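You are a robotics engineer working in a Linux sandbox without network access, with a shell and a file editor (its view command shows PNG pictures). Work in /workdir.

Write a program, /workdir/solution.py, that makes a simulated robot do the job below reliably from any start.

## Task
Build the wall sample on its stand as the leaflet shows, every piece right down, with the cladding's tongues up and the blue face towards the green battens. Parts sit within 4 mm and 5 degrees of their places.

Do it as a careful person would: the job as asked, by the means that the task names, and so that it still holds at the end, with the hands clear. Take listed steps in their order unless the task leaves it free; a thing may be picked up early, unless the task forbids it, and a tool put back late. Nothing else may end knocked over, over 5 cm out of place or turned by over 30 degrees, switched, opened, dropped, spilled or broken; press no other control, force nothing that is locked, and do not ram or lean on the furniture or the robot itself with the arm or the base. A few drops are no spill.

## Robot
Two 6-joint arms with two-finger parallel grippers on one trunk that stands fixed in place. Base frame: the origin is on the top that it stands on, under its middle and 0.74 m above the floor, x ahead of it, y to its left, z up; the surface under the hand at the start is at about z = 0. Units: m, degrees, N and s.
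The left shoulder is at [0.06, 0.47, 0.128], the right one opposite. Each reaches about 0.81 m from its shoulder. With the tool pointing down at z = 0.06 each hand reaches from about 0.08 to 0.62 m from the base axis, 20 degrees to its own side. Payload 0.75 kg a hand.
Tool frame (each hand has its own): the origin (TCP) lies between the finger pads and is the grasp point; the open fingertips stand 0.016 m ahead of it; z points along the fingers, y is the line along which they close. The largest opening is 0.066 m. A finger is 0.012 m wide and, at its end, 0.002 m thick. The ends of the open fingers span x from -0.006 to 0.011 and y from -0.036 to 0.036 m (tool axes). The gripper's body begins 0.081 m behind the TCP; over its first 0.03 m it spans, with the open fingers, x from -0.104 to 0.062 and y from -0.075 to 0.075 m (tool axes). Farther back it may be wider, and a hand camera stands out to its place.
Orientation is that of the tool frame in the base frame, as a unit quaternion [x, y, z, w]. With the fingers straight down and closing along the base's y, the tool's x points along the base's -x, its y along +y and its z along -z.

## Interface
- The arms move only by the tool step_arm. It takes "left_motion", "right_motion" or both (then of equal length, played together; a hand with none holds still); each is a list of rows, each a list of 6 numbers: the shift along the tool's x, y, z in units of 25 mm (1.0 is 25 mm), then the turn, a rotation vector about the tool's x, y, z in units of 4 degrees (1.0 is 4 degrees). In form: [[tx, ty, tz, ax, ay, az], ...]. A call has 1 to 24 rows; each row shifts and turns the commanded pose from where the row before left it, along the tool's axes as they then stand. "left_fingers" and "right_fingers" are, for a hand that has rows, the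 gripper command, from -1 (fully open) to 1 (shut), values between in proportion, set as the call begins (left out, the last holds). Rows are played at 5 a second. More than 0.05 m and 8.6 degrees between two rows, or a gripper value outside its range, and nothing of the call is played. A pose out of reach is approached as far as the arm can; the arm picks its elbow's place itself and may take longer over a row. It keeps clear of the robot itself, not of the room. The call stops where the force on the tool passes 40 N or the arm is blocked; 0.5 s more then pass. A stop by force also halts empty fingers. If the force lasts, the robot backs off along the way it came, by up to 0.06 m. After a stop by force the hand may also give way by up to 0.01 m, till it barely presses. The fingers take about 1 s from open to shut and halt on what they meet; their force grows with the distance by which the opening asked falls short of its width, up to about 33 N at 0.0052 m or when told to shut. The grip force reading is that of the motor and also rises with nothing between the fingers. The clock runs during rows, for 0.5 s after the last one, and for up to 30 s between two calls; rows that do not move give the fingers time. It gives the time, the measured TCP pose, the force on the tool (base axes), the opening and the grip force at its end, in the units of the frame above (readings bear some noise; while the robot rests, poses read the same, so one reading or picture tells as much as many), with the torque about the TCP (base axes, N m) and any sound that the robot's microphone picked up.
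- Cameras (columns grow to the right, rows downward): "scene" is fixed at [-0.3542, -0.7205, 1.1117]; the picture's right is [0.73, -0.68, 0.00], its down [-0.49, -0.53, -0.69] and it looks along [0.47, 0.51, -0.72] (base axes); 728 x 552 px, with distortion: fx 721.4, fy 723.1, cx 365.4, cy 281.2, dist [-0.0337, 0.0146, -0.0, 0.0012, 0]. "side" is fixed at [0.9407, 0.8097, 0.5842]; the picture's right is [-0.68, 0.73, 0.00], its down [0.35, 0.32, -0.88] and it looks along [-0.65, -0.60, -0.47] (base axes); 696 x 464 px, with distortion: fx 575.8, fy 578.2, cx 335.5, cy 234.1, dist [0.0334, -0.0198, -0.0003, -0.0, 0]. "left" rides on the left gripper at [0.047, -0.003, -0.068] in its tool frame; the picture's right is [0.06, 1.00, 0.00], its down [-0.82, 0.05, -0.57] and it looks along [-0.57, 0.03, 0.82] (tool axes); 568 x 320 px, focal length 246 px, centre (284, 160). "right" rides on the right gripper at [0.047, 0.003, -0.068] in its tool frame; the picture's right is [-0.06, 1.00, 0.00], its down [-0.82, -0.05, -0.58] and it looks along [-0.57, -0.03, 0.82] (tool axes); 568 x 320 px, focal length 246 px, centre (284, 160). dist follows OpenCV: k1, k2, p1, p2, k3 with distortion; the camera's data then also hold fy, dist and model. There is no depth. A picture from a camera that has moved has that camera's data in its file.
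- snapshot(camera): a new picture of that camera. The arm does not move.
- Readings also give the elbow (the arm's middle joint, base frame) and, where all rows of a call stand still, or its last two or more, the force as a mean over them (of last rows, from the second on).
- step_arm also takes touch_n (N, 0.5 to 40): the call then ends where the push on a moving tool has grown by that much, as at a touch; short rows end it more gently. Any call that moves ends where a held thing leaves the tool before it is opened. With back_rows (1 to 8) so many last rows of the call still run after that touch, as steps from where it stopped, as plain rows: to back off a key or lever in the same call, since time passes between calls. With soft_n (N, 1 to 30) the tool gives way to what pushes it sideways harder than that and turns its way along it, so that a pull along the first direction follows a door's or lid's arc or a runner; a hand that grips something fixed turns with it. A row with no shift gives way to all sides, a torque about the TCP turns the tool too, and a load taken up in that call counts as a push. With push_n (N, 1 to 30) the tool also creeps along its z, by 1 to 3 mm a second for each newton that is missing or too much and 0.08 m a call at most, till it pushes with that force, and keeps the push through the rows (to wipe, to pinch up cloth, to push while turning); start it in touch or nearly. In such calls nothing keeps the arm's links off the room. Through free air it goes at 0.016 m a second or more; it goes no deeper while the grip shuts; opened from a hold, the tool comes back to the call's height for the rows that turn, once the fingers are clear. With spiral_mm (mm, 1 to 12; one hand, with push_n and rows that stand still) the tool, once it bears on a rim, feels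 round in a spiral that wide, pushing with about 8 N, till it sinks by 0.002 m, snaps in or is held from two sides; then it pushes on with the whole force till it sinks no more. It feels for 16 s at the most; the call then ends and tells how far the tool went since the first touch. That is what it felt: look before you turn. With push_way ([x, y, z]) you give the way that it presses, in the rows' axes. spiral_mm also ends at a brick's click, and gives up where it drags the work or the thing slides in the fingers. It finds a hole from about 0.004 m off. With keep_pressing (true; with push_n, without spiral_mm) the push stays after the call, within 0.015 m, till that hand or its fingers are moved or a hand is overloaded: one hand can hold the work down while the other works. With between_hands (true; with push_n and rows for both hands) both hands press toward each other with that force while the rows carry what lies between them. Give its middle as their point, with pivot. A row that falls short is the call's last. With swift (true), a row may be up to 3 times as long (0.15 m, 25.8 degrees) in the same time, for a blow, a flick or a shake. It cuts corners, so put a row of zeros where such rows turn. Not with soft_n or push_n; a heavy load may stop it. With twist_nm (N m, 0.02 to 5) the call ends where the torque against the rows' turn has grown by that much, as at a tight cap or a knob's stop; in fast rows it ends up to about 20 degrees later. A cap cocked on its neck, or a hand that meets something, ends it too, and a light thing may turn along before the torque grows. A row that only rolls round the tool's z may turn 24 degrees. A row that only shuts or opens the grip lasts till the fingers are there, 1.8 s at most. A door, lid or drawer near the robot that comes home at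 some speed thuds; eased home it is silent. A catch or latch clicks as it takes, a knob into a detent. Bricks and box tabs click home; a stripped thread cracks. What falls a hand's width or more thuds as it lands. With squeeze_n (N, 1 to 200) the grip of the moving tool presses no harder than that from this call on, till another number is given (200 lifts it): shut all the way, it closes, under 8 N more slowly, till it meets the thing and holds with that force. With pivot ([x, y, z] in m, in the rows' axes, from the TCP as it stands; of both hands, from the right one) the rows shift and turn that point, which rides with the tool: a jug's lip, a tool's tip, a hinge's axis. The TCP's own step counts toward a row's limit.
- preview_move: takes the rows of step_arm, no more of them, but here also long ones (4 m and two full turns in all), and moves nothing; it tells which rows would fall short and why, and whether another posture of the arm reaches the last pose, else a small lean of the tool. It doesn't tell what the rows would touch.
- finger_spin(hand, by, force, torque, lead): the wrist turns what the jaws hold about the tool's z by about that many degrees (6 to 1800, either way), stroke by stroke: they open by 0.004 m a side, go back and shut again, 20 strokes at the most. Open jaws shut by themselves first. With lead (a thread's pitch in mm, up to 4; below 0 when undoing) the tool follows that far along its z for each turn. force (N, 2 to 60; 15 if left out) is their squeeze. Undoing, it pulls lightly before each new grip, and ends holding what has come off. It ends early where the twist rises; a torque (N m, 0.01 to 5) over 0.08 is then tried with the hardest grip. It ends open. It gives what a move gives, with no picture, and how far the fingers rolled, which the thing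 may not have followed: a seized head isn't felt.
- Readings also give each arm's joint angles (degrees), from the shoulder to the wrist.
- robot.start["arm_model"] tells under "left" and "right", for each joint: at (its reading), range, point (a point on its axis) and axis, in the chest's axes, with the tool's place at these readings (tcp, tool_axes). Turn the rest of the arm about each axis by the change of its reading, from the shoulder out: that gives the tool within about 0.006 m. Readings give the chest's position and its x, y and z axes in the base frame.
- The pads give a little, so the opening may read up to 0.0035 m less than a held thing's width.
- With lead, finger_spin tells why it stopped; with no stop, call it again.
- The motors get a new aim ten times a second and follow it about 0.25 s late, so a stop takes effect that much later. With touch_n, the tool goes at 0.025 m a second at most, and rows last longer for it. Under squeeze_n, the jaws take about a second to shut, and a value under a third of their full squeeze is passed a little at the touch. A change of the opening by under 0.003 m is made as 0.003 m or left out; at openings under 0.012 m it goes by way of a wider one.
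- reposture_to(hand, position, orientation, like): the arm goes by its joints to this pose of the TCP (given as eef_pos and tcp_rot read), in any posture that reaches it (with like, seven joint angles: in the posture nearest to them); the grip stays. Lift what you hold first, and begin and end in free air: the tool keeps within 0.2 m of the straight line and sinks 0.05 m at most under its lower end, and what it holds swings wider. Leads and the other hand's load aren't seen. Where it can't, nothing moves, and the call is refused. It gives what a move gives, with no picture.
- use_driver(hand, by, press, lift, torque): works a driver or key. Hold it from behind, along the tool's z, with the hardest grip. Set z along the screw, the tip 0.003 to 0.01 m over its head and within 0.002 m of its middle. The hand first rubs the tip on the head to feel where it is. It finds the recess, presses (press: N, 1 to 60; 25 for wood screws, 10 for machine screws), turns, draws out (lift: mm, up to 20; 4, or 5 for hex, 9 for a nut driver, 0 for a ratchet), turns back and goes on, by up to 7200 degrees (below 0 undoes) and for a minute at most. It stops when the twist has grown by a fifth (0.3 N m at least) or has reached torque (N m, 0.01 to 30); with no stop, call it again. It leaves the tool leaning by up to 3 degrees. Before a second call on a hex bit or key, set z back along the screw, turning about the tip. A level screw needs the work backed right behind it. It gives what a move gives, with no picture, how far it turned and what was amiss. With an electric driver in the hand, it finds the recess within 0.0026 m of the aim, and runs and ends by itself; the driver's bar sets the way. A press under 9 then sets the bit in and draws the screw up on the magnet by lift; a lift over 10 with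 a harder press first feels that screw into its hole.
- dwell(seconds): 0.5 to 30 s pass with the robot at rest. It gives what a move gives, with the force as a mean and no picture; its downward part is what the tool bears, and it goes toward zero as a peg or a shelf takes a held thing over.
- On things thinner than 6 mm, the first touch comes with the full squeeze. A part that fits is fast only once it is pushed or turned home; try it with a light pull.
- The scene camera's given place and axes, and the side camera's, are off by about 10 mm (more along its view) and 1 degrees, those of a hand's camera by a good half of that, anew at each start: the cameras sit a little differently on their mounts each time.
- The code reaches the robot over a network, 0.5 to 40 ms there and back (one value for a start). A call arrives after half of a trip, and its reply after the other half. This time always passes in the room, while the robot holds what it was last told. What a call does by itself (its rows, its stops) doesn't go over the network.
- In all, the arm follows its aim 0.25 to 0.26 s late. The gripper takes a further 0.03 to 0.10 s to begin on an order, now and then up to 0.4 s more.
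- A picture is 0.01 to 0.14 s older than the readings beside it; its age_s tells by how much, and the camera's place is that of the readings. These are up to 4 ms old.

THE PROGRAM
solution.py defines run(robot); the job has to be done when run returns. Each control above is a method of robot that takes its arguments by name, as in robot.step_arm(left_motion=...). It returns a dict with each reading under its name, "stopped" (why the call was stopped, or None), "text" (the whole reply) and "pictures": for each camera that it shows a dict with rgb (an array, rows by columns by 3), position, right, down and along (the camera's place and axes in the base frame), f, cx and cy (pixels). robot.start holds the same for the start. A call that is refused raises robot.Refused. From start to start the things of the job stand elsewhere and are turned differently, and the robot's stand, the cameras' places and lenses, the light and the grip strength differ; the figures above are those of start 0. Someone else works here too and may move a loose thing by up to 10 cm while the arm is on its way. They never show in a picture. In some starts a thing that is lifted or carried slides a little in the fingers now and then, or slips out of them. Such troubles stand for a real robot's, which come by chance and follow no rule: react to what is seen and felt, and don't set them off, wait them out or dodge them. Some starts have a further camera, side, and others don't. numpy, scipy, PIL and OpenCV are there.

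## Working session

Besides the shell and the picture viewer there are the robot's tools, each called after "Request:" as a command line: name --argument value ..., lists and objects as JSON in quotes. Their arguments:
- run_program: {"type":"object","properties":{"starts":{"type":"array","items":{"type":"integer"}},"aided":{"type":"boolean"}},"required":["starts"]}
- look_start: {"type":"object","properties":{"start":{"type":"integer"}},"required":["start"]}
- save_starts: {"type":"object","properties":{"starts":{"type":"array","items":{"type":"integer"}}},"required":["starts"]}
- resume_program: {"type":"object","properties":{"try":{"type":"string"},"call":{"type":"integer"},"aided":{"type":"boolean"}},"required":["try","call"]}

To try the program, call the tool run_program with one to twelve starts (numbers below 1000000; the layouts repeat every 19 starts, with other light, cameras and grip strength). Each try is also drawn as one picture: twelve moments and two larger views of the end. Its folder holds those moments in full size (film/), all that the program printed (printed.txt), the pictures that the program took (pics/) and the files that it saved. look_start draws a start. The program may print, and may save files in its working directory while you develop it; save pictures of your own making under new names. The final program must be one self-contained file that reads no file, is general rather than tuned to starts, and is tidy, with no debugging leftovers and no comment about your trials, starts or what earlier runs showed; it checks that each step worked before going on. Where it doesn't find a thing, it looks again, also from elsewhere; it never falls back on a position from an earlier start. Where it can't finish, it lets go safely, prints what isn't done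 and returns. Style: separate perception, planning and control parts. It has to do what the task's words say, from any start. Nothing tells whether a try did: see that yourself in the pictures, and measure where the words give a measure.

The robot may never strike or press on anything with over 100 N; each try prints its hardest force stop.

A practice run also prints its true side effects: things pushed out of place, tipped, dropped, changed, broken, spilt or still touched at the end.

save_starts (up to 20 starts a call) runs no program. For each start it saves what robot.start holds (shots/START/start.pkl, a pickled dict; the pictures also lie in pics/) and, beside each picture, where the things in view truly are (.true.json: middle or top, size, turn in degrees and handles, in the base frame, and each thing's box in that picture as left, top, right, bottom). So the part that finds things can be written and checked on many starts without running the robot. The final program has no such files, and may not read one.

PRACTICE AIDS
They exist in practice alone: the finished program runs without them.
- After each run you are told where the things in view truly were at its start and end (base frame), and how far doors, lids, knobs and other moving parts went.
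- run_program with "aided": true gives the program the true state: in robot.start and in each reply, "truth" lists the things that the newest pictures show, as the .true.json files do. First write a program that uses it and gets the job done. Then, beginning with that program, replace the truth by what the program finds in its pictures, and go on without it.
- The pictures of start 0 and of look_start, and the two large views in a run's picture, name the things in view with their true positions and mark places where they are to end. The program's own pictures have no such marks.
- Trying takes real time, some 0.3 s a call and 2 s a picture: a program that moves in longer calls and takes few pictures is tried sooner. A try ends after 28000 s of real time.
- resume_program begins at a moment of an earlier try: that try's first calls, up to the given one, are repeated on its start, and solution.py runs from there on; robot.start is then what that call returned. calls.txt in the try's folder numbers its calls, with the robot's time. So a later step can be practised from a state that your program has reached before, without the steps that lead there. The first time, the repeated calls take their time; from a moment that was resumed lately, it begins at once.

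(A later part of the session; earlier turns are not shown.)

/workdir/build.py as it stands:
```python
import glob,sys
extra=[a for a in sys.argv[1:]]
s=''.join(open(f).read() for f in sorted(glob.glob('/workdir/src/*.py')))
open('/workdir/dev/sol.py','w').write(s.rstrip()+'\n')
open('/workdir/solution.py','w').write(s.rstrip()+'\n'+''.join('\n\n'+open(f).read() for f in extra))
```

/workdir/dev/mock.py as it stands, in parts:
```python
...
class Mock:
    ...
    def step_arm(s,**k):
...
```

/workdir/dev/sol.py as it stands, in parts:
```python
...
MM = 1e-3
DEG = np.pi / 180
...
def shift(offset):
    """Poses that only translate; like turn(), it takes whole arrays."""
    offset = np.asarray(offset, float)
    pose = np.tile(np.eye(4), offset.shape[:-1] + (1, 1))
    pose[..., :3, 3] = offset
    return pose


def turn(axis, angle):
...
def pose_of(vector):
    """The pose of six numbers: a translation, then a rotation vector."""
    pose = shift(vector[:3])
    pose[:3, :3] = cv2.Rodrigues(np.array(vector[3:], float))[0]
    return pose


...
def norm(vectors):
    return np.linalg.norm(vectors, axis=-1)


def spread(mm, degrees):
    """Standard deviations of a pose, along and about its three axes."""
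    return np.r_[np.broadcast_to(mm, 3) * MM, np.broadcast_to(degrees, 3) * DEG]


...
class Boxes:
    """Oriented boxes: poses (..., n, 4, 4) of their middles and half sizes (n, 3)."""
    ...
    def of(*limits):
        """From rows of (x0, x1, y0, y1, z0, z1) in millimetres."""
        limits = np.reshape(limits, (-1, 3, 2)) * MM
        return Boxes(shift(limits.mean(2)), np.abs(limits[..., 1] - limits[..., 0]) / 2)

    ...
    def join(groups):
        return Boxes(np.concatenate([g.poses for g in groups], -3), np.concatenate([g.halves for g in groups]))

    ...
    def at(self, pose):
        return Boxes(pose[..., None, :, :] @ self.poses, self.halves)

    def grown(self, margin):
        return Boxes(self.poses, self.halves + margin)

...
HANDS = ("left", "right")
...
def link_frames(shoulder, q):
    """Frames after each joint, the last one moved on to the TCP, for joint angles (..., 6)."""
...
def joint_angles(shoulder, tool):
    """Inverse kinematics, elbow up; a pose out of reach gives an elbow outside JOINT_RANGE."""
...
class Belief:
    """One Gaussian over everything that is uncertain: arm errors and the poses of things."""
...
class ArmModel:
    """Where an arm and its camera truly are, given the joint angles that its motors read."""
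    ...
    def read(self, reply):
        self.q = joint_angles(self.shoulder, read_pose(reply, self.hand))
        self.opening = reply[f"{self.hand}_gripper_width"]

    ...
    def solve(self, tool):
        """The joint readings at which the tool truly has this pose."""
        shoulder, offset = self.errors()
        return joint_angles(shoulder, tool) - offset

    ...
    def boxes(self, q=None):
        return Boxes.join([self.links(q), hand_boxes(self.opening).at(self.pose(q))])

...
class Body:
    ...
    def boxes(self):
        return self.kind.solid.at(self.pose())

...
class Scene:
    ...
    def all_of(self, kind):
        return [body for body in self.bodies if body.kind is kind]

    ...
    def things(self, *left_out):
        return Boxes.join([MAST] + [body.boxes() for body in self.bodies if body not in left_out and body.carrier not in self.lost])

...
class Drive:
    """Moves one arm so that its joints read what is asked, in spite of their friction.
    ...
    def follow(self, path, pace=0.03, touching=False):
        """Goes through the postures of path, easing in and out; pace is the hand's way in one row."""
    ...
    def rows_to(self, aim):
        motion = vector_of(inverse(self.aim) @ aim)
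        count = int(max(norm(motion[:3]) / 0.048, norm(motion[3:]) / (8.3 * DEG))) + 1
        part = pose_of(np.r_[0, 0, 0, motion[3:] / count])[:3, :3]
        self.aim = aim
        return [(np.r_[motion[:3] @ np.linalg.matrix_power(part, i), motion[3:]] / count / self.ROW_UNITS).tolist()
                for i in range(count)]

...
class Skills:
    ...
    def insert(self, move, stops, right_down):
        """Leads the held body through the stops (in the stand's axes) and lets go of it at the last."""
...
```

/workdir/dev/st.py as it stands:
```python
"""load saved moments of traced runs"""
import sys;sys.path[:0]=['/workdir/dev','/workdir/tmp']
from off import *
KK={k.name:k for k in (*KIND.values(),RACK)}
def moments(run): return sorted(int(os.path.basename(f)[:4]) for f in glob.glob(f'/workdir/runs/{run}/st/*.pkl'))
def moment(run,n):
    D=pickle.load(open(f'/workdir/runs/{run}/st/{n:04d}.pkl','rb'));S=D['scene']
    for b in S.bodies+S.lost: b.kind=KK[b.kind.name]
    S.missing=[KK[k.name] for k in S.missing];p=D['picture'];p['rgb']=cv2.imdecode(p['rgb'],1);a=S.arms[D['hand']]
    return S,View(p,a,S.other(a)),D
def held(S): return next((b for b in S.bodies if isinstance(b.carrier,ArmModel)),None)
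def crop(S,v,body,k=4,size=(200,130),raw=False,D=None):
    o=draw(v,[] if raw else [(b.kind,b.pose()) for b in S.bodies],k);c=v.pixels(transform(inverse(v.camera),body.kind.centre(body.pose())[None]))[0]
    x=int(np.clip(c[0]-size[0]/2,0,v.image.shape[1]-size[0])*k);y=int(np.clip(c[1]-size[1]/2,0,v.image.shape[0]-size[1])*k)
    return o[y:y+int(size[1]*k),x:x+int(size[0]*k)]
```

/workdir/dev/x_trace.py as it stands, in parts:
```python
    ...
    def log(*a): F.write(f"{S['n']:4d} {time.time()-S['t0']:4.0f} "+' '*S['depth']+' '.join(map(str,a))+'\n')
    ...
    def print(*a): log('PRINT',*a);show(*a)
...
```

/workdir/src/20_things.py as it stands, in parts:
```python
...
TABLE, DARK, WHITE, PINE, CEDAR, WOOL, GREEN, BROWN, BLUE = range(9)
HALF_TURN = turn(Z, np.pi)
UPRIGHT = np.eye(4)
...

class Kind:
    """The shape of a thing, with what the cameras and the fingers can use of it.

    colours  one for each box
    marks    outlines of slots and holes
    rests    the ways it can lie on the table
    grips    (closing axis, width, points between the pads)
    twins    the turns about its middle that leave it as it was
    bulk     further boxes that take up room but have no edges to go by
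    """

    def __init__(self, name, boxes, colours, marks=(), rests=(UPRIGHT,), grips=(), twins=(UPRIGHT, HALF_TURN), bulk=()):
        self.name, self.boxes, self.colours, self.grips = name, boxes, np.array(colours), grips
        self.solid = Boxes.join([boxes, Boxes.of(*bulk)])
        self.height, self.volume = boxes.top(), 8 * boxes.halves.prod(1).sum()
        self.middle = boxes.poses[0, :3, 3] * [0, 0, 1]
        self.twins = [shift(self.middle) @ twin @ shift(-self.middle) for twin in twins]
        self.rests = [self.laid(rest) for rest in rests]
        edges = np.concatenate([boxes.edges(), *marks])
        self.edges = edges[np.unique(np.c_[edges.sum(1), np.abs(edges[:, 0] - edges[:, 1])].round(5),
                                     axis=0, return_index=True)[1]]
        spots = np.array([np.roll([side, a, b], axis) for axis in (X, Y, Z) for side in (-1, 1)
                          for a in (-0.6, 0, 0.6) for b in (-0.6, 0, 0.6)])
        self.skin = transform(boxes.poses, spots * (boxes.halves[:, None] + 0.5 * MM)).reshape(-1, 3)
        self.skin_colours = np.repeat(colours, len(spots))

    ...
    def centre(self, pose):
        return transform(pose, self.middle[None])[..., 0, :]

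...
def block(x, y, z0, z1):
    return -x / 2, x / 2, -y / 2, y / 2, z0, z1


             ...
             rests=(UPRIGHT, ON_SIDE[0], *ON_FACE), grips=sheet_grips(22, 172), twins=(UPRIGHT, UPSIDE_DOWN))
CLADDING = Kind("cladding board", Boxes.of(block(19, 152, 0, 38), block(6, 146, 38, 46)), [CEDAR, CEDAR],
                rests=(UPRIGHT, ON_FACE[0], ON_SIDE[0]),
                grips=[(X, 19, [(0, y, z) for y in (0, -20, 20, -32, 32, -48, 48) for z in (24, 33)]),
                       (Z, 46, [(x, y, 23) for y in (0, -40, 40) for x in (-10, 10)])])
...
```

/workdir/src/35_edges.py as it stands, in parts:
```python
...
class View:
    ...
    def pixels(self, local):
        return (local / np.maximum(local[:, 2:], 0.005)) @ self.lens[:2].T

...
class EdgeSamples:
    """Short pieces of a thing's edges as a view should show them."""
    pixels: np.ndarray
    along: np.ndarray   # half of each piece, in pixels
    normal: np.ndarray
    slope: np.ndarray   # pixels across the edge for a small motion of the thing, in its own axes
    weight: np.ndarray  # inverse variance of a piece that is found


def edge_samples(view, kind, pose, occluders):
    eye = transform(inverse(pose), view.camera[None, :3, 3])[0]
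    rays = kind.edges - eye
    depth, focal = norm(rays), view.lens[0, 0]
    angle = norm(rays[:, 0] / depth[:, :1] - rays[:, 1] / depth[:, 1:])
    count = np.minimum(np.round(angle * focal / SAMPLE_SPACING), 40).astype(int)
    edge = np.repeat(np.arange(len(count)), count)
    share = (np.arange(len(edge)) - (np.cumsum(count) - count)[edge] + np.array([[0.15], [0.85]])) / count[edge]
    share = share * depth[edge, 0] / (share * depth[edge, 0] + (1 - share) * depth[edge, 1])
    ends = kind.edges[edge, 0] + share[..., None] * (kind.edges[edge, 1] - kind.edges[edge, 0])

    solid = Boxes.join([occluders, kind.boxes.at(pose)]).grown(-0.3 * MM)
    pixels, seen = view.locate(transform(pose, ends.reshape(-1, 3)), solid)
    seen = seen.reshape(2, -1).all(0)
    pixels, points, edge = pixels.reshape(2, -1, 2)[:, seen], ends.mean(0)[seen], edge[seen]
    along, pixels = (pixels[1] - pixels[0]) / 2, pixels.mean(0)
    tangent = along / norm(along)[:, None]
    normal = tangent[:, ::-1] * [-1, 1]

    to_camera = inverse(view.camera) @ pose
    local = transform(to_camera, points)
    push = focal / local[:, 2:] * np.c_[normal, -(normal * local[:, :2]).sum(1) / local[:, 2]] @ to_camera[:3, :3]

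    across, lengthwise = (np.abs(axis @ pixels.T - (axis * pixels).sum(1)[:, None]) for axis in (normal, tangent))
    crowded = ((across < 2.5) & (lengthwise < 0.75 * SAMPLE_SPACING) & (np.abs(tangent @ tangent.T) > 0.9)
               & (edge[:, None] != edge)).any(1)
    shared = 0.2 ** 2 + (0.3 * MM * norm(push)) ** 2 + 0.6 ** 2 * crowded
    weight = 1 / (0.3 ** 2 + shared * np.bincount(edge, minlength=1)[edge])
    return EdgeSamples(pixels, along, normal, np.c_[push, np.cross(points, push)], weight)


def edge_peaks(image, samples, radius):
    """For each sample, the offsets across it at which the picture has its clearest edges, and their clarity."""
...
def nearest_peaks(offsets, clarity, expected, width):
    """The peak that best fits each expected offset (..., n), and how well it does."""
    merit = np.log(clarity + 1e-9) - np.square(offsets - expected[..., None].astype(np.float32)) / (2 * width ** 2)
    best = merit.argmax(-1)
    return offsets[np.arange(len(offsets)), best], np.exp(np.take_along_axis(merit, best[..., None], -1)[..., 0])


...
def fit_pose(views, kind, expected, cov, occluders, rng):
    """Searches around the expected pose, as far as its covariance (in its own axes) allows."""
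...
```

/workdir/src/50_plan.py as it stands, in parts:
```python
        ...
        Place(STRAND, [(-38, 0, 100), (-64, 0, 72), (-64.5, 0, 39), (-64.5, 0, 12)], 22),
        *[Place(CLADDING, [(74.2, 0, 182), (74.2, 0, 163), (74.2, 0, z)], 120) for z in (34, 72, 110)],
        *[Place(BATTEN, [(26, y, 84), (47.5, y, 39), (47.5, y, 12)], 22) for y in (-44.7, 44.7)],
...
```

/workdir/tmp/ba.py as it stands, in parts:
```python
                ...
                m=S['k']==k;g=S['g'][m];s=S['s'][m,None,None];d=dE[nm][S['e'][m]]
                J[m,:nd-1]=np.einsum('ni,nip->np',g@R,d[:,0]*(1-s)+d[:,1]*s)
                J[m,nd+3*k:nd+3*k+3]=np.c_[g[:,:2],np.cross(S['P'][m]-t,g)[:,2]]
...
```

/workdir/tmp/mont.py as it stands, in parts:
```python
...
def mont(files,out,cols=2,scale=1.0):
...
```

View /workdir/tmp/a.png

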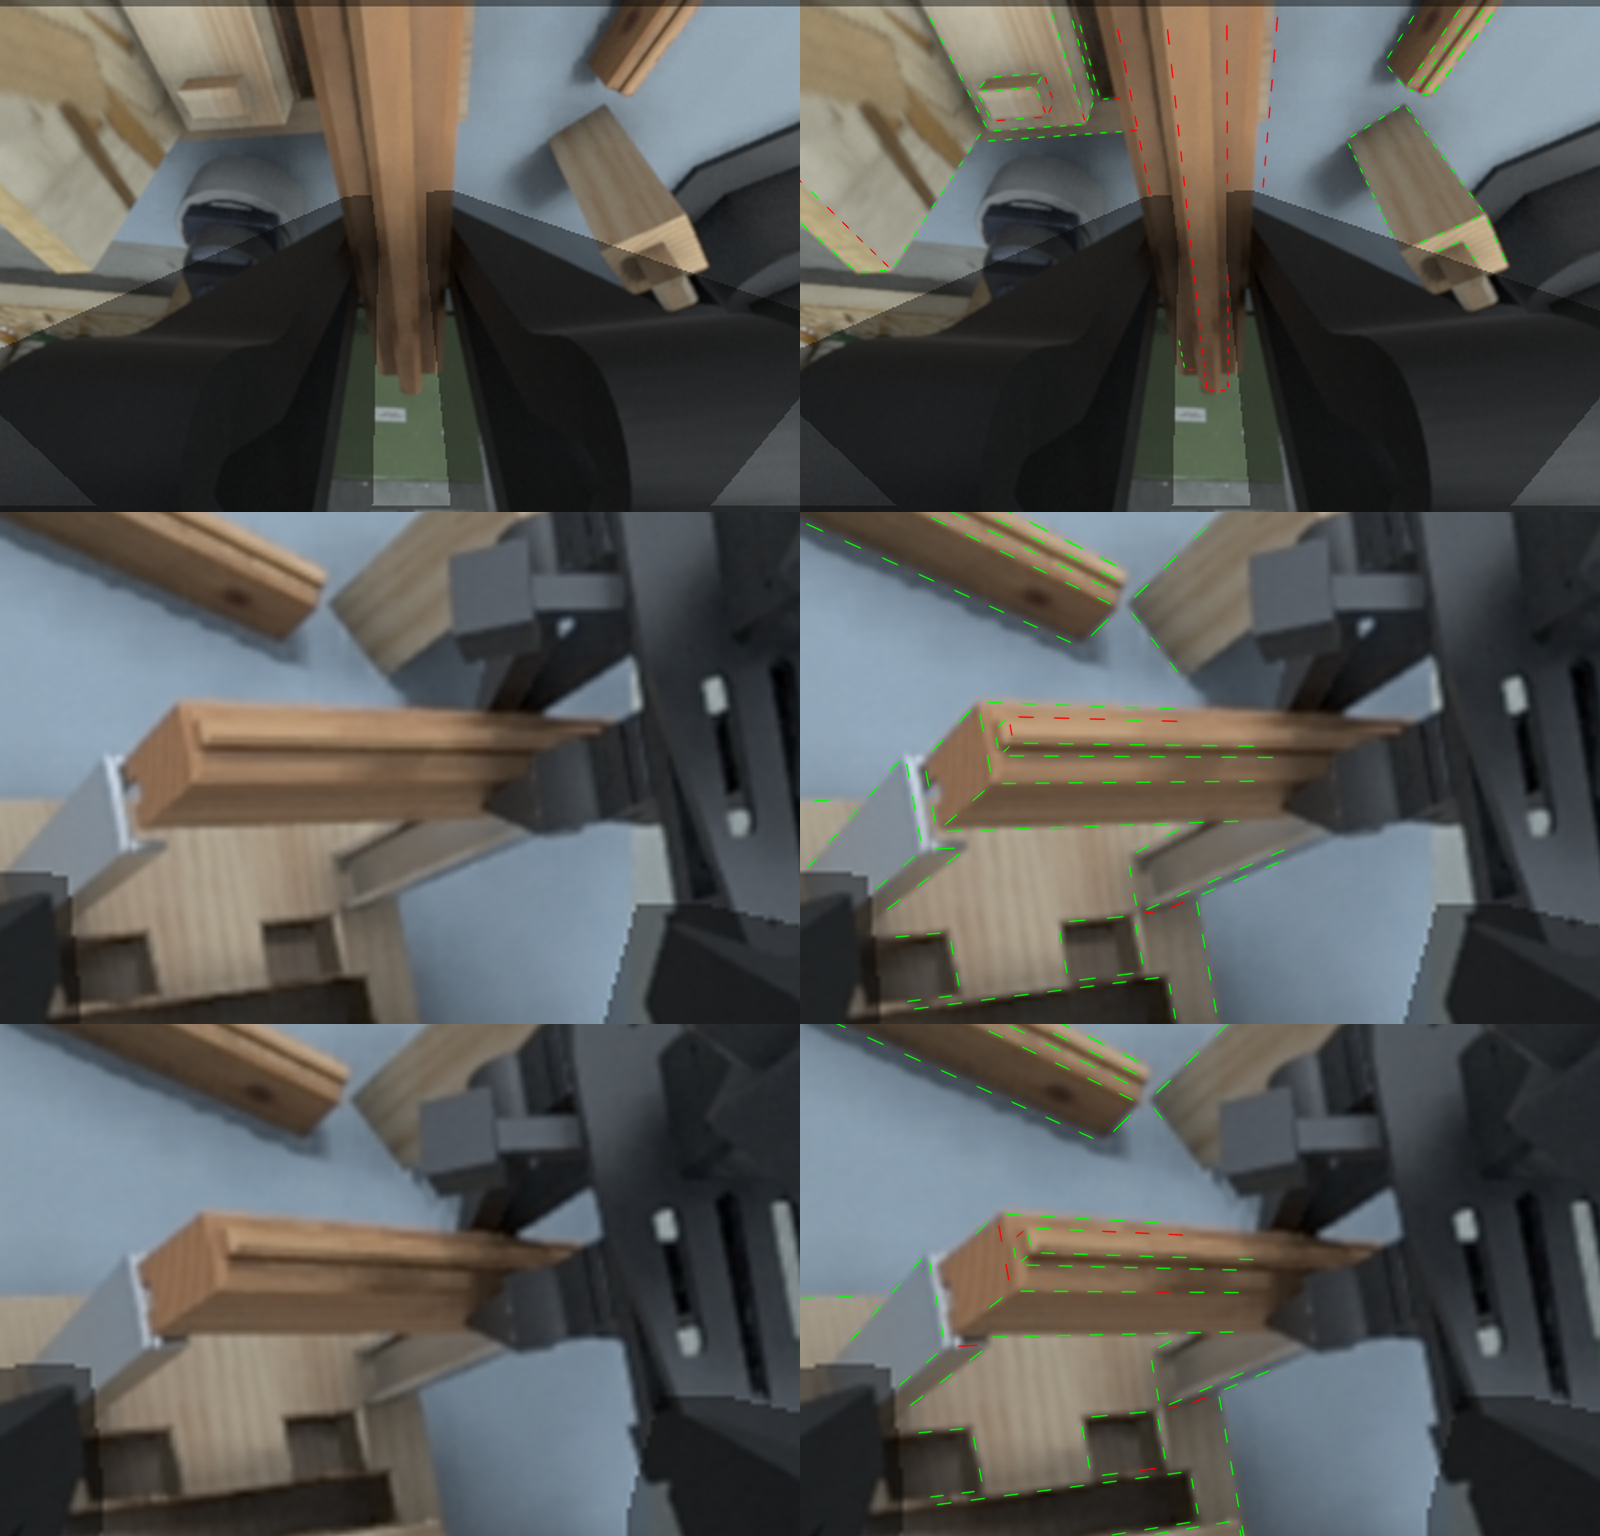

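```bash
cd /workdir && head -c 1500 runs/014_start16/calls.txt; echo; grep "see r claddi" runs/014_start16/trace.txt | head -12 | cut -c1-150; cat > tmp/v2.py <<'EOF'
import sys;sys.path[:0]=['/workdir/dev']
from st import *
run=sys.argv[1];ims=[]
for n in map(int,sys.argv[2:]):
    S,v,D=moment(run,n)
    ims+=[cv2.resize(D['picture']['rgb'][...,::-1],None,fx=1.7,fy=1.7,interpolation=cv2.INTER_CUBIC)]
mont(ims,'tmp/a.png',2)
EOF
grep "see . claddi" runs/014_start3/trace.txt | head -12 | cut -c1-150; grep -A12 "seat cladding" runs/014_start3/trace.txt | grep "see . cla" | cut -c1-150
```

```text
1 2.2 s step_arm
2 4.4 s step_arm
3 7.5 s step_arm
4 12.1 s step_arm
5 12.1 s snapshot
6 17.5 s step_arm
7 19.8 s step_arm
8 19.8 s snapshot
9 22.4 s step_arm
10 22.4 s snapshot
11 24.4 s step_arm
12 24.4 s snapshot
13 27.0 s step_arm
14 27.0 s snapshot
15 30.1 s step_arm
16 30.1 s snapshot
17 32.9 s step_arm
18 32.9 s snapshot
19 37.5 s step_arm
20 37.5 s snapshot
21 39.5 s step_arm
22 39.5 s snapshot
23 42.1 s step_arm
24 42.1 s snapshot
25 44.5 s step_arm
26 44.5 s snapshot
27 46.9 s step_arm
28 46.9 s snapshot
29 49.6 s step_arm
30 49.7 s snapshot
31 52.0 s step_arm
32 52.1 s snapshot
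33 55.8 s step_arm
34 60.2 s step_arm
35 60.2 s snapshot
36 65.6 s step_arm
37 67.9 s step_arm
38 67.9 s snapshot
39 70.5 s step_arm
40 70.5 s snapshot
41 72.5 s step_arm
42 72.5 s snapshot
43 75.1 s step_arm
44 75.1 s snapshot
45 78.1 s step_arm
46 78.1 s snapshot
47 80.9 s step_arm
48 80.9 s snapshot
49 85.5 s step_arm
50 85.5 s snapshot
51 87.5 s step_arm
52 87.5 s snapshot
53 90.1 s step_arm
54 90.1 s snapshot
55 92.5 s step_arm
56 92.5 s snapshot
57 94.9 s step_arm
58 94.9 s snapshot
59 97.7 s step_arm
60 97.7 s snapshot
61 100.0 s step_arm
62 100.0 s snapshot
63 133.8 s step_arm
64 134.9 s step_arm
65 140.5 s step_arm
66 142.2 s step_arm
67 143.9 s step_arm
68 144.0 s snapshot
69 145.7 s step_arm
70 145.7 s snapshot
71 147.2 s step_arm
72 148.5 s step_arm
73 149.8 s step_arm
74 151.2 s step_arm
75 151.2 s snapshot
76 152.4 s step_arm
77 153.7 s step_arm
78 156.1 s step_arm
79 156.1 s s
 181  478   see r claddi n50 q 0.38/0.57 d [-4.8  2.3  0.8 -1.2 -0.8 -1.6] err[-1.4 -7.7  1.6] yaw-1.8 tilt 1.5/0
 181  478   see r claddi n76 q 0.38/0.34 d [ 1.7 -2.2  1.2 -0.3 -0.3  0.2] err[0.1 0.2 1. ] yaw-0.2 tilt 0.1/0
 181  478   see r claddi n73 q 0.43/0.48 d [ 1.5 -2.4  1.  -0.4 -0.3  0.2] err[ 0.  -0.6  1.3] yaw0.3 tilt 0.2/0
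 183  481   see r claddi n92 q 0.35/0.35 d [-0.1  0.1 -0.1  0.   0.   0. ] err[0.1 0.2 1. ] yaw-0.2 tilt 0.1/0
 188  487   see r claddi n99 q 0.52/0.52 d [-0.1 -1.5  0.1 -0.5  0.1  0.3] err[0.6 1.4 1.1] yaw0.0 tilt 0.5/0
 195  498   see r claddi n75 q 0.43/0.43 d [ 0.   0.  -0.3  0.2  0.1  0.2] err[0.3 0.9 1.1] yaw-0.4 tilt 1.2/1
 203  530   see r claddi n55 q 0.23/0.32 d [ 0.  -0.1 -0.   0.  -0.   0. ] err[ 0.4 -1.6  0.2] yaw0.6 tilt 0.8/0
 286  708    see r claddi n40 q 0.48/0.49 d [-0.4  1.9  1.4 -0.1  0.2  0.7] err[0.8 0.9 2.1] yaw-0.5 tilt 1.5/3
 294  720    see r claddi n61 q 0.49/0.49 d [-0.3 -0.9  0.1 -0.  -0.   0.3] err[ 1.6 -0.4  1.5] yaw0.6 tilt 0.2/0
 299  730   see r claddi n89 q 0.46/0.46 d [-0.1  0.7  0.   0.1  0.  -0.1] err[1.2 0.1 1.5] yaw0.6 tilt 0.1/0
 301  733   see r claddi n87 q 0.53/0.53 d [-0.1 -0.   0.   0.   0.  -0. ] err[ 1.2 -0.   1.5] yaw0.6 tilt 0.0/0
 308  741   see r claddi n82 q 0.58/0.58 d [-0.1 -0.2  0.  -0.2  0.   0. ] err[ 1.1 -0.1  1.6] yaw0.6 tilt 0.2/0
 211  558   see r claddi n67 q 0.44/0.51 d [-0.  -2.8  2.5 -0.3  0.2  0.2] err[-0.  -0.2  1.1] yaw-0.3 tilt 0.4/0
 211  558   see r claddi n85 q 0.63/0.64 d [ 2.1 -1.9  1.3 -0.4 -0.   0. ] err[ 0.5 -0.1  0.6] yaw0.1 tilt 0.3/0
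 213  561   see r claddi n87 q 0.70/0.71 d [ 0.1  0.2  0.1 -0.  -0.  -0. ] err[ 0.4 -0.3  0.6] yaw0.1 tilt 0.2/0
 218  568   see r claddi n93 q 0.69/0.67 d [-0.1 -0.1  0.2 -0.3  0.   0.1] err[ 0.5 -0.4  0.7] yaw0.2 tilt 0.5/0
 223  577   see r claddi n68 q 0.54/0.54 d [ 0.2  0.2  0.6 -0.   0.1 -0.2] err[-0.6  0.7  1.1] yaw0.6 tilt 1.1/1
 229  598   see r claddi n66 q 0.27/0.40 d [ 0. -0.  0.  0. -0. -0.] err[0.6 0.  0.8] yaw0.7 tilt 0.2/0
 230  599   see l claddi n68 q 0.62/0.67 d [ 0.3 -0.5 -0.3  0.8 -0.   0.2] err[ 0.7 -1.1  0.4] yaw0.8 tilt 0.8/0
 236  609   see l claddi n62 q 0.68/0.66 d [ 0.2 -0.2  0.   0.  -0.   0.2] err[ 0.8 -0.4  0.9] yaw0.3 tilt 0.2/1
 241  616   see l claddi n62 q 0.68/0.67 d [ 0.  -0.1  0.   0.1 -0.   0.1] err[ 0.4 -0.9  1.5] yaw1.0 tilt 0.1/1
 243  620   see l claddi n54 q 0.64/0.67 d [ 0.3  0.2  0.3 -0.4 -0.2  0.1] err[0.3 0.2 0.7] yaw0.2 tilt 0.3/2
 245  624   see l claddi n52 q 0.65/0.65 d [ 0.3  0.1  0.1 -0.  -0.2  0.2] err[ 0.7 -0.6  0.3] yaw-0.2 tilt 0.3/2
 247  627   see l claddi n48 q 0.72/0.72 d [-0.   0.1 -0.1 -0.1 -0.1  0. ] err[0.9 0.4 0.6] yaw0.0 tilt 0.3/2
 273  674    see l claddi n54 q 0.67 d [ 0.1 -0.   0.   0.  -0.2  0. ] err[0.2 0.1 0.6] yaw-0.0 tilt 1.1/0
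 273  674    see r claddi n32 q 0.54 d [-0.  -0.   0.1  0.  -0.  -0. ] err[0.2 0.1 0.7] yaw-0.1 tilt 1.1/0
 332  792    see l claddi n56 q 0.61 d [ 0.3  0.   0.1 -0.  -0.   0.1] err[-0.3 -1.2  0.1] yaw0.3 tilt 0.3/0
 332  792    see r claddi n101 q 0.66 d [-0.2  0.   0.2 -0.  -0.  -0. ] err[-0.5 -1.2  0.4] yaw0.2 tilt 0.3/0
```

```bash
cd /workdir && python3 tmp/v2.py 014_start3 211 213 218 223 247 332
```

```text
(no output)
```

View /workdir/tmp/a.png

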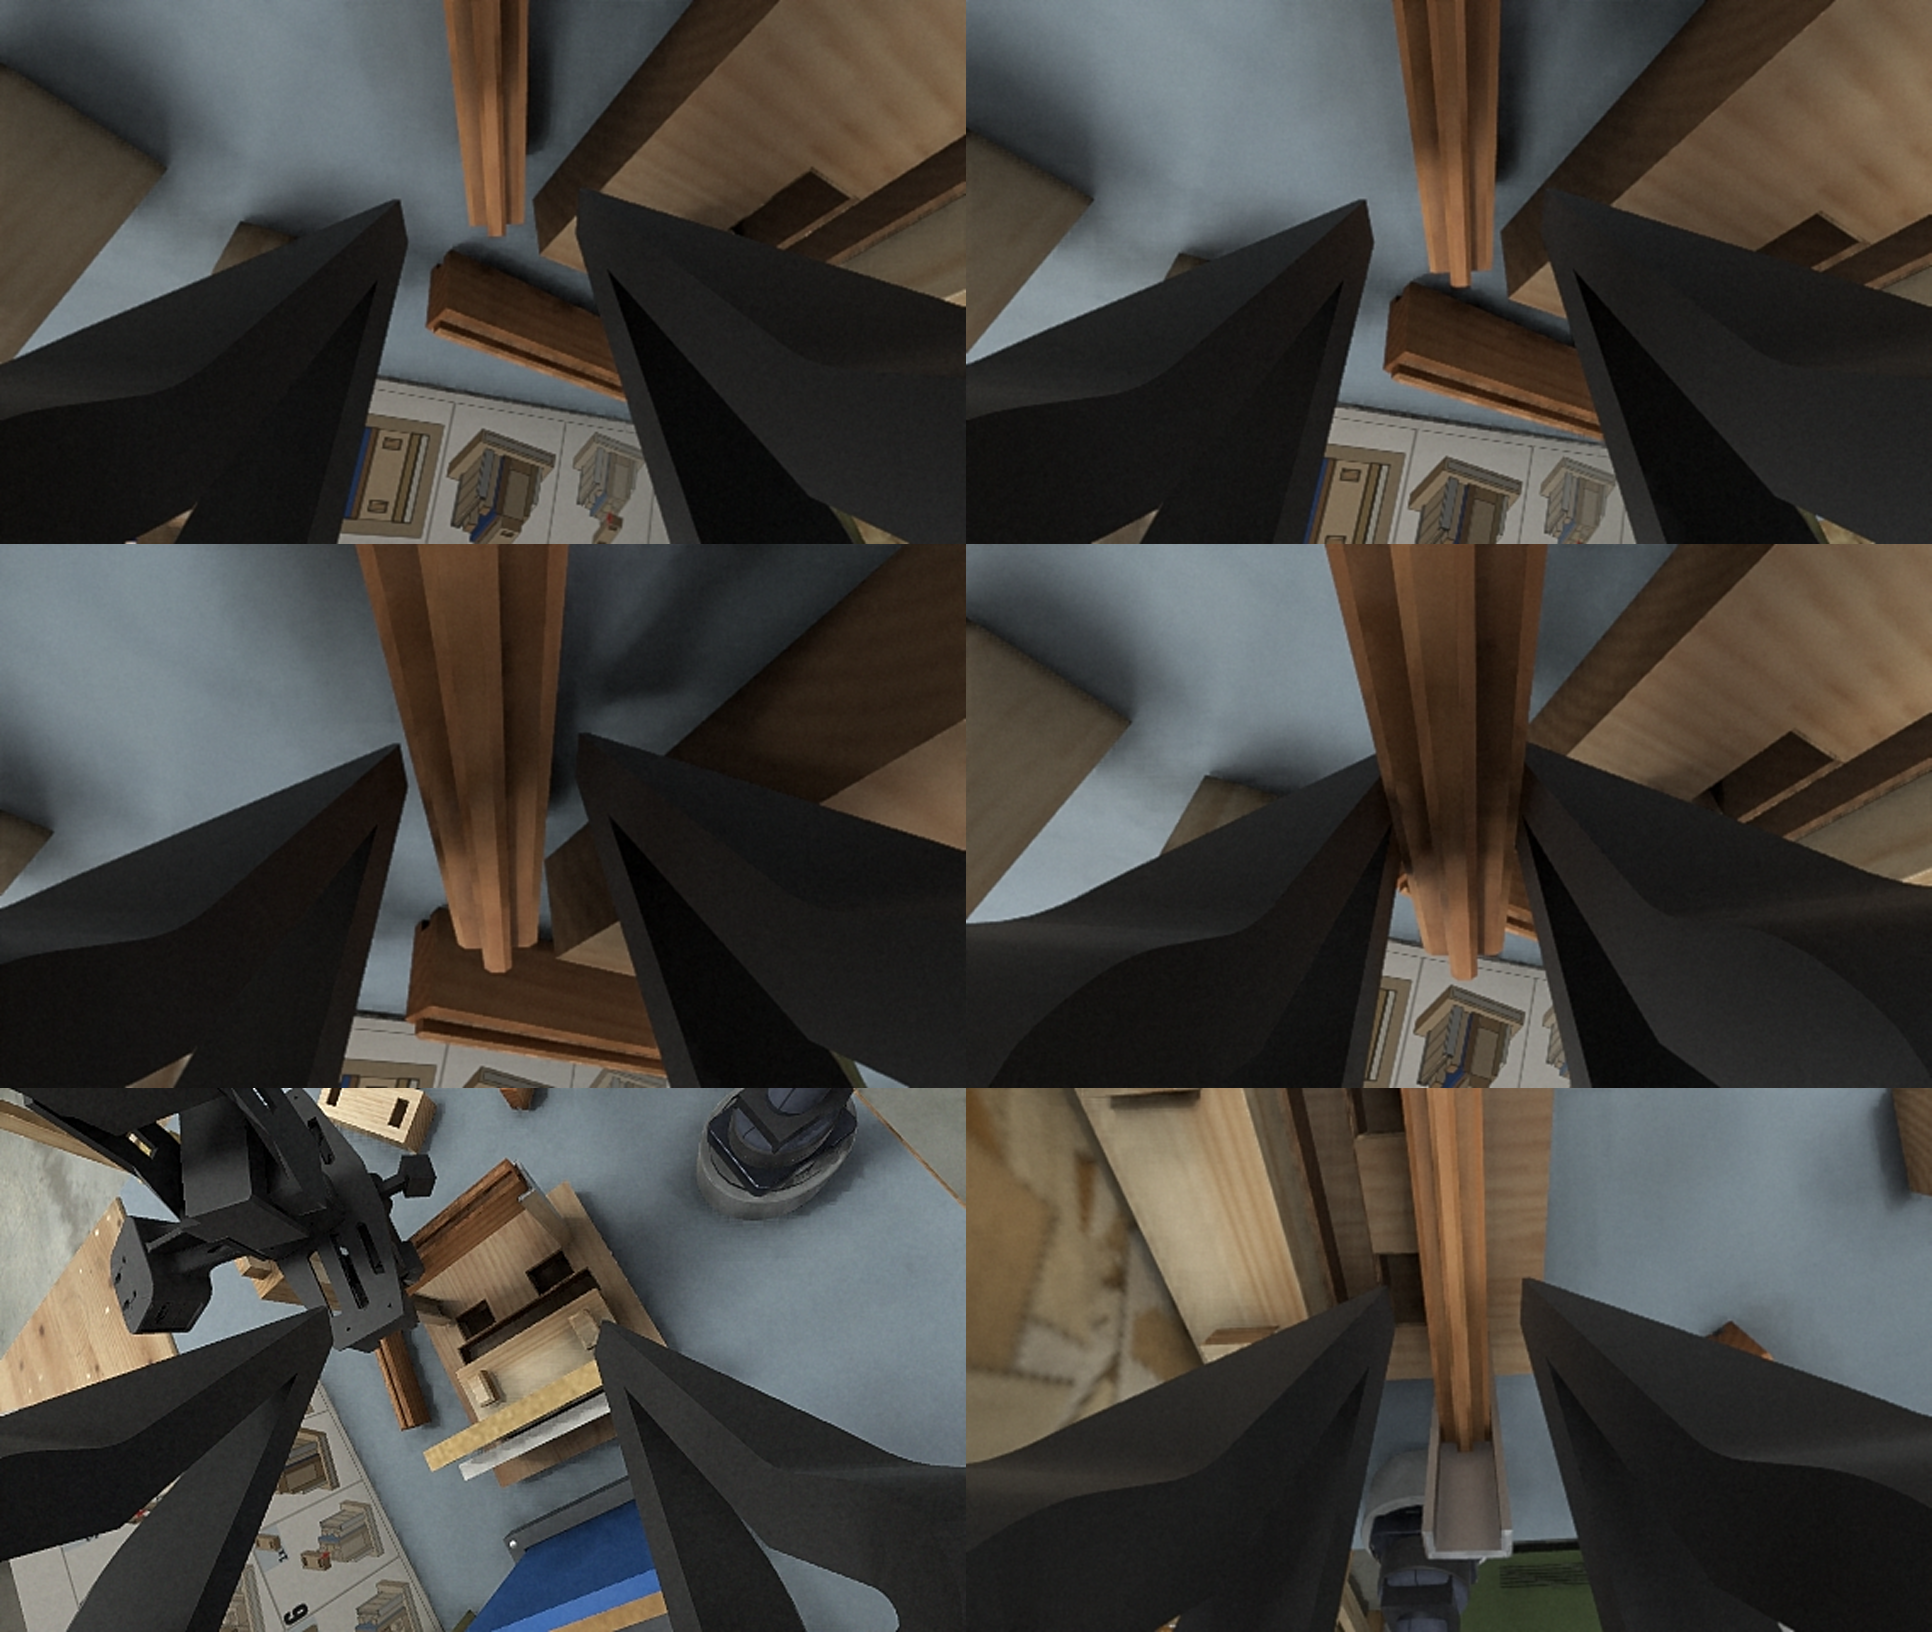

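```bash
cd /workdir && python3 - <<'EOF'
p='/workdir/src/20_things.py'
s=open(p).read()
s=s.replace('''class Kind:
''','''def prism(half_profile, half_length):
    """The edges of a bar along y, from one half of its (x, z) profile."""
    profile = np.r_[half_profile, np.multiply(half_profile, [-1, 1])[::-1]]
    near, far = (np.insert(profile, Y, y, 1) * MM for y in (-half_length, half_length))
    return np.concatenate([np.stack(pair, 1) for pair in ((near, far), (near, np.roll(near, 1, 0)), (far, np.roll(far, 1, 0)))])


class Kind:
''',1)
s=s.replace('''    bulk     further boxes that take up room but have no edges to go by
    """

    def __init__(self, name, boxes, colours, marks=(), rests=(UPRIGHT,), grips=(), twins=(UPRIGHT, HALF_TURN), bulk=()):
''','''    bulk     further boxes that take up room but have no edges to go by
    core     for a chamfered thing, boxes that lie inside it; its marks are then all of its edges
    """

    def __init__(self, name, boxes, colours, marks=(), rests=(UPRIGHT,), grips=(), twins=(UPRIGHT, HALF_TURN), bulk=(), core=None):
''')
s=s.replace('''        edges = np.concatenate([boxes.edges(), *marks])
''','''        self.core = core or boxes
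        edges = np.concatenate(marks if core else [boxes.edges(), *marks])
''')
s=s.replace('''Boxes.of(block(19, 152, 0, 38), block(6, 146, 38, 46)), [CEDAR, CEDAR],
''','''Boxes.of(block(19, 152, 0, 40), block(6, 152, 40, 46)), [CEDAR, CEDAR],
                marks=[prism([(3.5, 7), (3.5, 0), (7.5, 0), (9.5, 2), (9.5, 38), (7.5, 40), (3, 40), (3, 45), (2, 46)], 76)],
                core=Boxes.of(block(19, 152, 2, 38), block(15, 152, 0, 40), block(6, 152, 40, 45), block(4, 152, 45, 46)),
''')
open(p,'w').write(s)
p='/workdir/src/35_edges.py'
s=open(p).read()
s=s.replace("solid = Boxes.join([occluders, kind.boxes.at(pose)]).grown(-0.3 * MM)","solid = Boxes.join([occluders, kind.core.at(pose)]).grown(-0.3 * MM)")
s=s.replace('''    along: np.ndarray   # half of each piece, in pixels
    normal: np.ndarray
    slope: np.ndarray   # pixels across the edge for a small motion of the thing, in its own axes
''','''    along: np.ndarray   # half of each piece, in pixels
    normal: np.ndarray  # one step across it: a pixel, or more from so near that the model's flaws show
    slope: np.ndarray   # steps across the edge for a small motion of the thing, in its own axes
''')
s=s.replace('''    across, lengthwise = (np.abs(axis @ pixels.T - (axis * pixels).sum(1)[:, None]) for axis in (normal, tangent))
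''','''    step = np.maximum(0.5 * MM * norm(push), 1)[:, None]
    push /= step
    across, lengthwise = (np.abs(axis @ pixels.T - (axis * pixels).sum(1)[:, None]) for axis in (normal / step, tangent))
''').replace('return EdgeSamples(pixels, along, normal, np.c_','return EdgeSamples(pixels, along, normal * step, np.c_')
open(p,'w').write(s)
p='/workdir/src/50_plan.py'
s=open(p).read()
s=s.replace('for z in (34, 72, 110)','for z in (34, 74, 114)')
open(p,'w').write(s)
EOF
cat > dev/shape.py <<'EOF'
"""bundle adjustment of a kind's dimensions over saved moments"""
import sys;sys.path[:0]=['/workdir/dev']
from st import *
import inspect
src=inspect.getsource(sol.edge_samples).replace('def edge_samples','def samples2').replace('pixels, points, edge = pixels','share=share.mean(0)[seen];pixels, points, edge = pixels').replace('weight)\n','weight),edge,share\n')
exec(src,sol.__dict__);samples2=sol.samples2
def collect(runs,kind,maxn=200,every=1,reach=.35,only=None):
    out=[]
    for run in runs:
        for n in moments(run)[28::every]:
            S,v,D=moment(run,n)
            for b in S.all_of(kind):
                if only and not only(S,v,b): continue
                if norm(kind.centre(b.pose())-v.camera[:3,3])>reach: continue
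                occ=S.things(b);f=fit_pose([v],kind,b.pose(),np.diag(spread(1.5,1.2)**2),occ,S.rng)
                if f.count>40 and f.quality>.45: out.append([v,f.pose,occ,f.quality,(run,n)])
            if len(out)>=maxn*(runs.index(run)+1)/len(runs): break
    return out
def adjust(items,make,p,prior=1.,rounds=4):
    import copy as cp
    names=list(p);p0=dict(p)
    for it in range(rounds):
        kind=make(**p);E=kind.edges=make.edges(**p);dE=np.stack([(make.edges(**{**p,n:p[n]+.01})-E)/.01 for n in names],-1)
        H=np.eye(len(p))/prior**2;g=H@np.array([p0[n]-p[n] for n in names]);Q=[]
        for item in items:
            v,pose,occ=item[:3];f=fit_pose([v],kind,pose,np.diag(spread(.7,.5)**2),occ,np.random.default_rng(0));item[1]=pose=f.pose;Q.append(f.quality)
            s,e,sh=samples2(v,kind,pose,occ)
            if len(e)<20: continue
            found,m=nearest_peaks(*edge_peaks(v.image,s,4),np.zeros(len(e)),1.2);w=m*s.weight
            J=np.einsum('ni,nip->np',s.slope[:,:3],dE[e,0]*(1-sh)[:,None,None]+dE[e,1]*sh[:,None,None]);A=s.slope
            N=np.linalg.inv(A.T*w@A+np.diag(spread(3,3)**-2));B=J.T*w@A
            H+=J.T*w@J-B@N@B.T;g+=J.T*w@found-B@N@(A.T*w@found)
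        d=np.linalg.solve(H,g);p={n:p[n]+x for n,x in zip(names,d)};sd=np.sqrt(np.diag(np.linalg.inv(H)))
        print(len(items),f'q {np.mean(Q):.3f}',' '.join(f'{n} {p[n]:.2f}({x:.2f})' for n,x in zip(names,sd)),flush=True)
    return p
EOF
cat > tmp/b1.py <<'EOF'
import sys;sys.path[:0]=['/workdir/dev']
from shape import *
def edges(w,H,c,cz,t,c2,c2z,g,gd,cb,L): return prism([(g,gd),(g,0),(w-cb,0),(w,cb),(w,H-cz),(w-c,H),(t,H),(t,46-c2z),(t-c2,46)],L)
def make(**p):
    w,H,c,cz,t,c2,c2z,g,gd,cb,L=p.values()
    return Kind('c',CLADDING.boxes,[CEDAR]*2,marks=[edges(**p)],core=Boxes.of(block(2*w,2*L,max(cb,0),H-cz),block(2*(w-max(c,cb)),2*L,0,H),block(2*t,2*L,H,46-c2z),block(2*(t-c2),2*L,45,46)))
make.edges=edges
items=collect(['014_start3','014_start16'],CLADDING,240,3,.3)
adjust(items,make,dict(w=9.5,H=40,c=2,cz=2,t=3,c2=1,c2z=1,g=3.5,gd=7,cb=1,L=76),rounds=6)
EOF
time python3 tmp/b1.py
```

```text
168 q 0.620 w 9.54(0.04) H 40.24(0.07) c 1.97(0.05) cz 1.94(0.08) t 3.04(0.03) c2 1.11(0.06) c2z 1.05(0.10) g 3.49(0.23) gd 6.58(0.36) cb 1.11(0.16) L 75.95(0.12)
168 q 0.627 w 9.54(0.04) H 40.31(0.07) c 1.96(0.05) cz 1.94(0.08) t 3.05(0.03) c2 1.19(0.06) c2z 1.04(0.10) g 3.48(0.24) gd 6.41(0.38) cb 1.13(0.16) L 75.95(0.12)
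168 q 0.631 w 9.55(0.04) H 40.35(0.07) c 1.96(0.05) cz 1.96(0.08) t 3.05(0.03) c2 1.24(0.06) c2z 1.02(0.10) g 3.50(0.24) gd 6.40(0.38) cb 1.15(0.16) L 75.95(0.12)
168 q 0.633 w 9.55(0.04) H 40.37(0.07) c 1.97(0.05) cz 1.97(0.08) t 3.06(0.03) c2 1.26(0.06) c2z 1.00(0.10) g 3.49(0.24) gd 6.61(0.37) cb 1.15(0.16) L 75.95(0.12)
168 q 0.634 w 9.55(0.04) H 40.40(0.07) c 1.97(0.05) cz 1.97(0.08) t 3.06(0.03) c2 1.27(0.06) c2z 0.98(0.10) g 3.50(0.24) gd 6.46(0.36) cb 1.18(0.16) L 75.97(0.12)
168 q 0.635 w 9.55(0.04) H 40.41(0.07) c 1.97(0.05) cz 1.97(0.08) t 3.06(0.03) c2 1.28(0.06) c2z 0.98(0.09) g 3.50(0.24) gd 6.64(0.36) cb 1.18(0.16) L 75.97(0.12)
real	1m11.803s
user	1m1.795s
sys	0m9.717s
```

```bash
cd /workdir && python3 - <<'EOF'
p='/workdir/src/20_things.py'
s=open(p).read()
s=s.replace('''[(3.5, 7), (3.5, 0), (7.5, 0), (9.5, 2), (9.5, 38), (7.5, 40), (3, 40), (3, 45), (2, 46)], 76)],
                core=Boxes.of(block(19, 152, 2, 38), block(15, 152, 0, 40), block(6, 152, 40, 45), block(4, 152, 45, 46)),''','''[(3.5, 6.5), (3.5, 0), (8.3, 0), (9.5, 1.2), (9.5, 38.3), (7.5, 40.3), (3, 40.3), (3, 45), (1.8, 46)], 76)],
                core=Boxes.of(block(19, 152, 1.2, 38.3), block(15, 152, 0, 40.3), block(6, 152, 40, 45), block(3.6, 152, 45, 46)),''')
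open(p,'w').write(s)
EOF
cat > dev/x_ctl.py <<'EOF'
import sys,pickle,time
def run(robot):
    B=Belief();A={h:ArmModel(robot.start,h,B) for h in HANDS};D={h:Drive(robot,A[h]) for h in HANDS};rng=np.random.default_rng(int(robot.start['right_eef_pos'][0]*1e4));log=[]
    for h in HANDS: D[h].follow([A[h].q-[0,14*DEG,0,0,0,0]],touching=True)
    def move(goals,n,kind):
        rows={}
        for h in HANDS:
            d=D[h];a=joint_angles(A[h].shoulder,d.aim);b=joint_angles(A[h].shoulder,goals[h]);sp=np.ones(n)
            if n>2: sp[[0,-1]]=.4;sp[-2]=.7
            rows[h]=sum([d.rows_to(link_frames(A[h].shoulder,a+(b-a)*s)[-1]) for s in np.cumsum(sp)/sp.sum()],[])
        m=max(map(len,rows.values()))+kind%3
        r=robot.step_arm(**{f'{h}_motion':rows[h]+[[0.]*6]*(m-len(rows[h])) for h in HANDS})
        log.append(dict(n=n,zeros=kind%3,aim={h:D[h].aim for h in HANDS},reply={k:v for k,v in r.items() if k!='pictures'}))
    t0=time.time()
    for k in range(6):
        C={}
        for h in HANDS:
            s=1 if h=='left' else -1
            C[h]=shift([rng.uniform(.22,.36),s*rng.uniform(.17,.33),.255])@turn(Z,rng.uniform(-1,1))@turn(Y,np.pi-rng.uniform(.1,.3))
        move(C,16,1)
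        if k==0: move(C,3,1)
        off={h:np.zeros(6) for h in HANDS}
        for i in range(18):
            for h in HANDS:
                if i%6<3: off[h]=off[h]*[0,0,1,0,0,0]+rng.normal(size=6)*spread([1.5,1.5,1.5],.4)
                else: off[h]=off[h]+spread([0,0,9*(1 if i%12<6 else -1)],0)
            move({h:shift(C[h][:3,3])@pose_of(off[h])@shift(-C[h][:3,3])@C[h] for h in HANDS},(1,3)[k%2],k)
    pickle.dump(dict(start={k:v for k,v in robot.start.items() if k!='pictures'},log=log),open('log.pkl','wb'));print(len(log),time.time()-t0,log[-1]['reply']['text'])
EOF
python3 build.py dev/x_ctl.py
```

```text
(no output)
```

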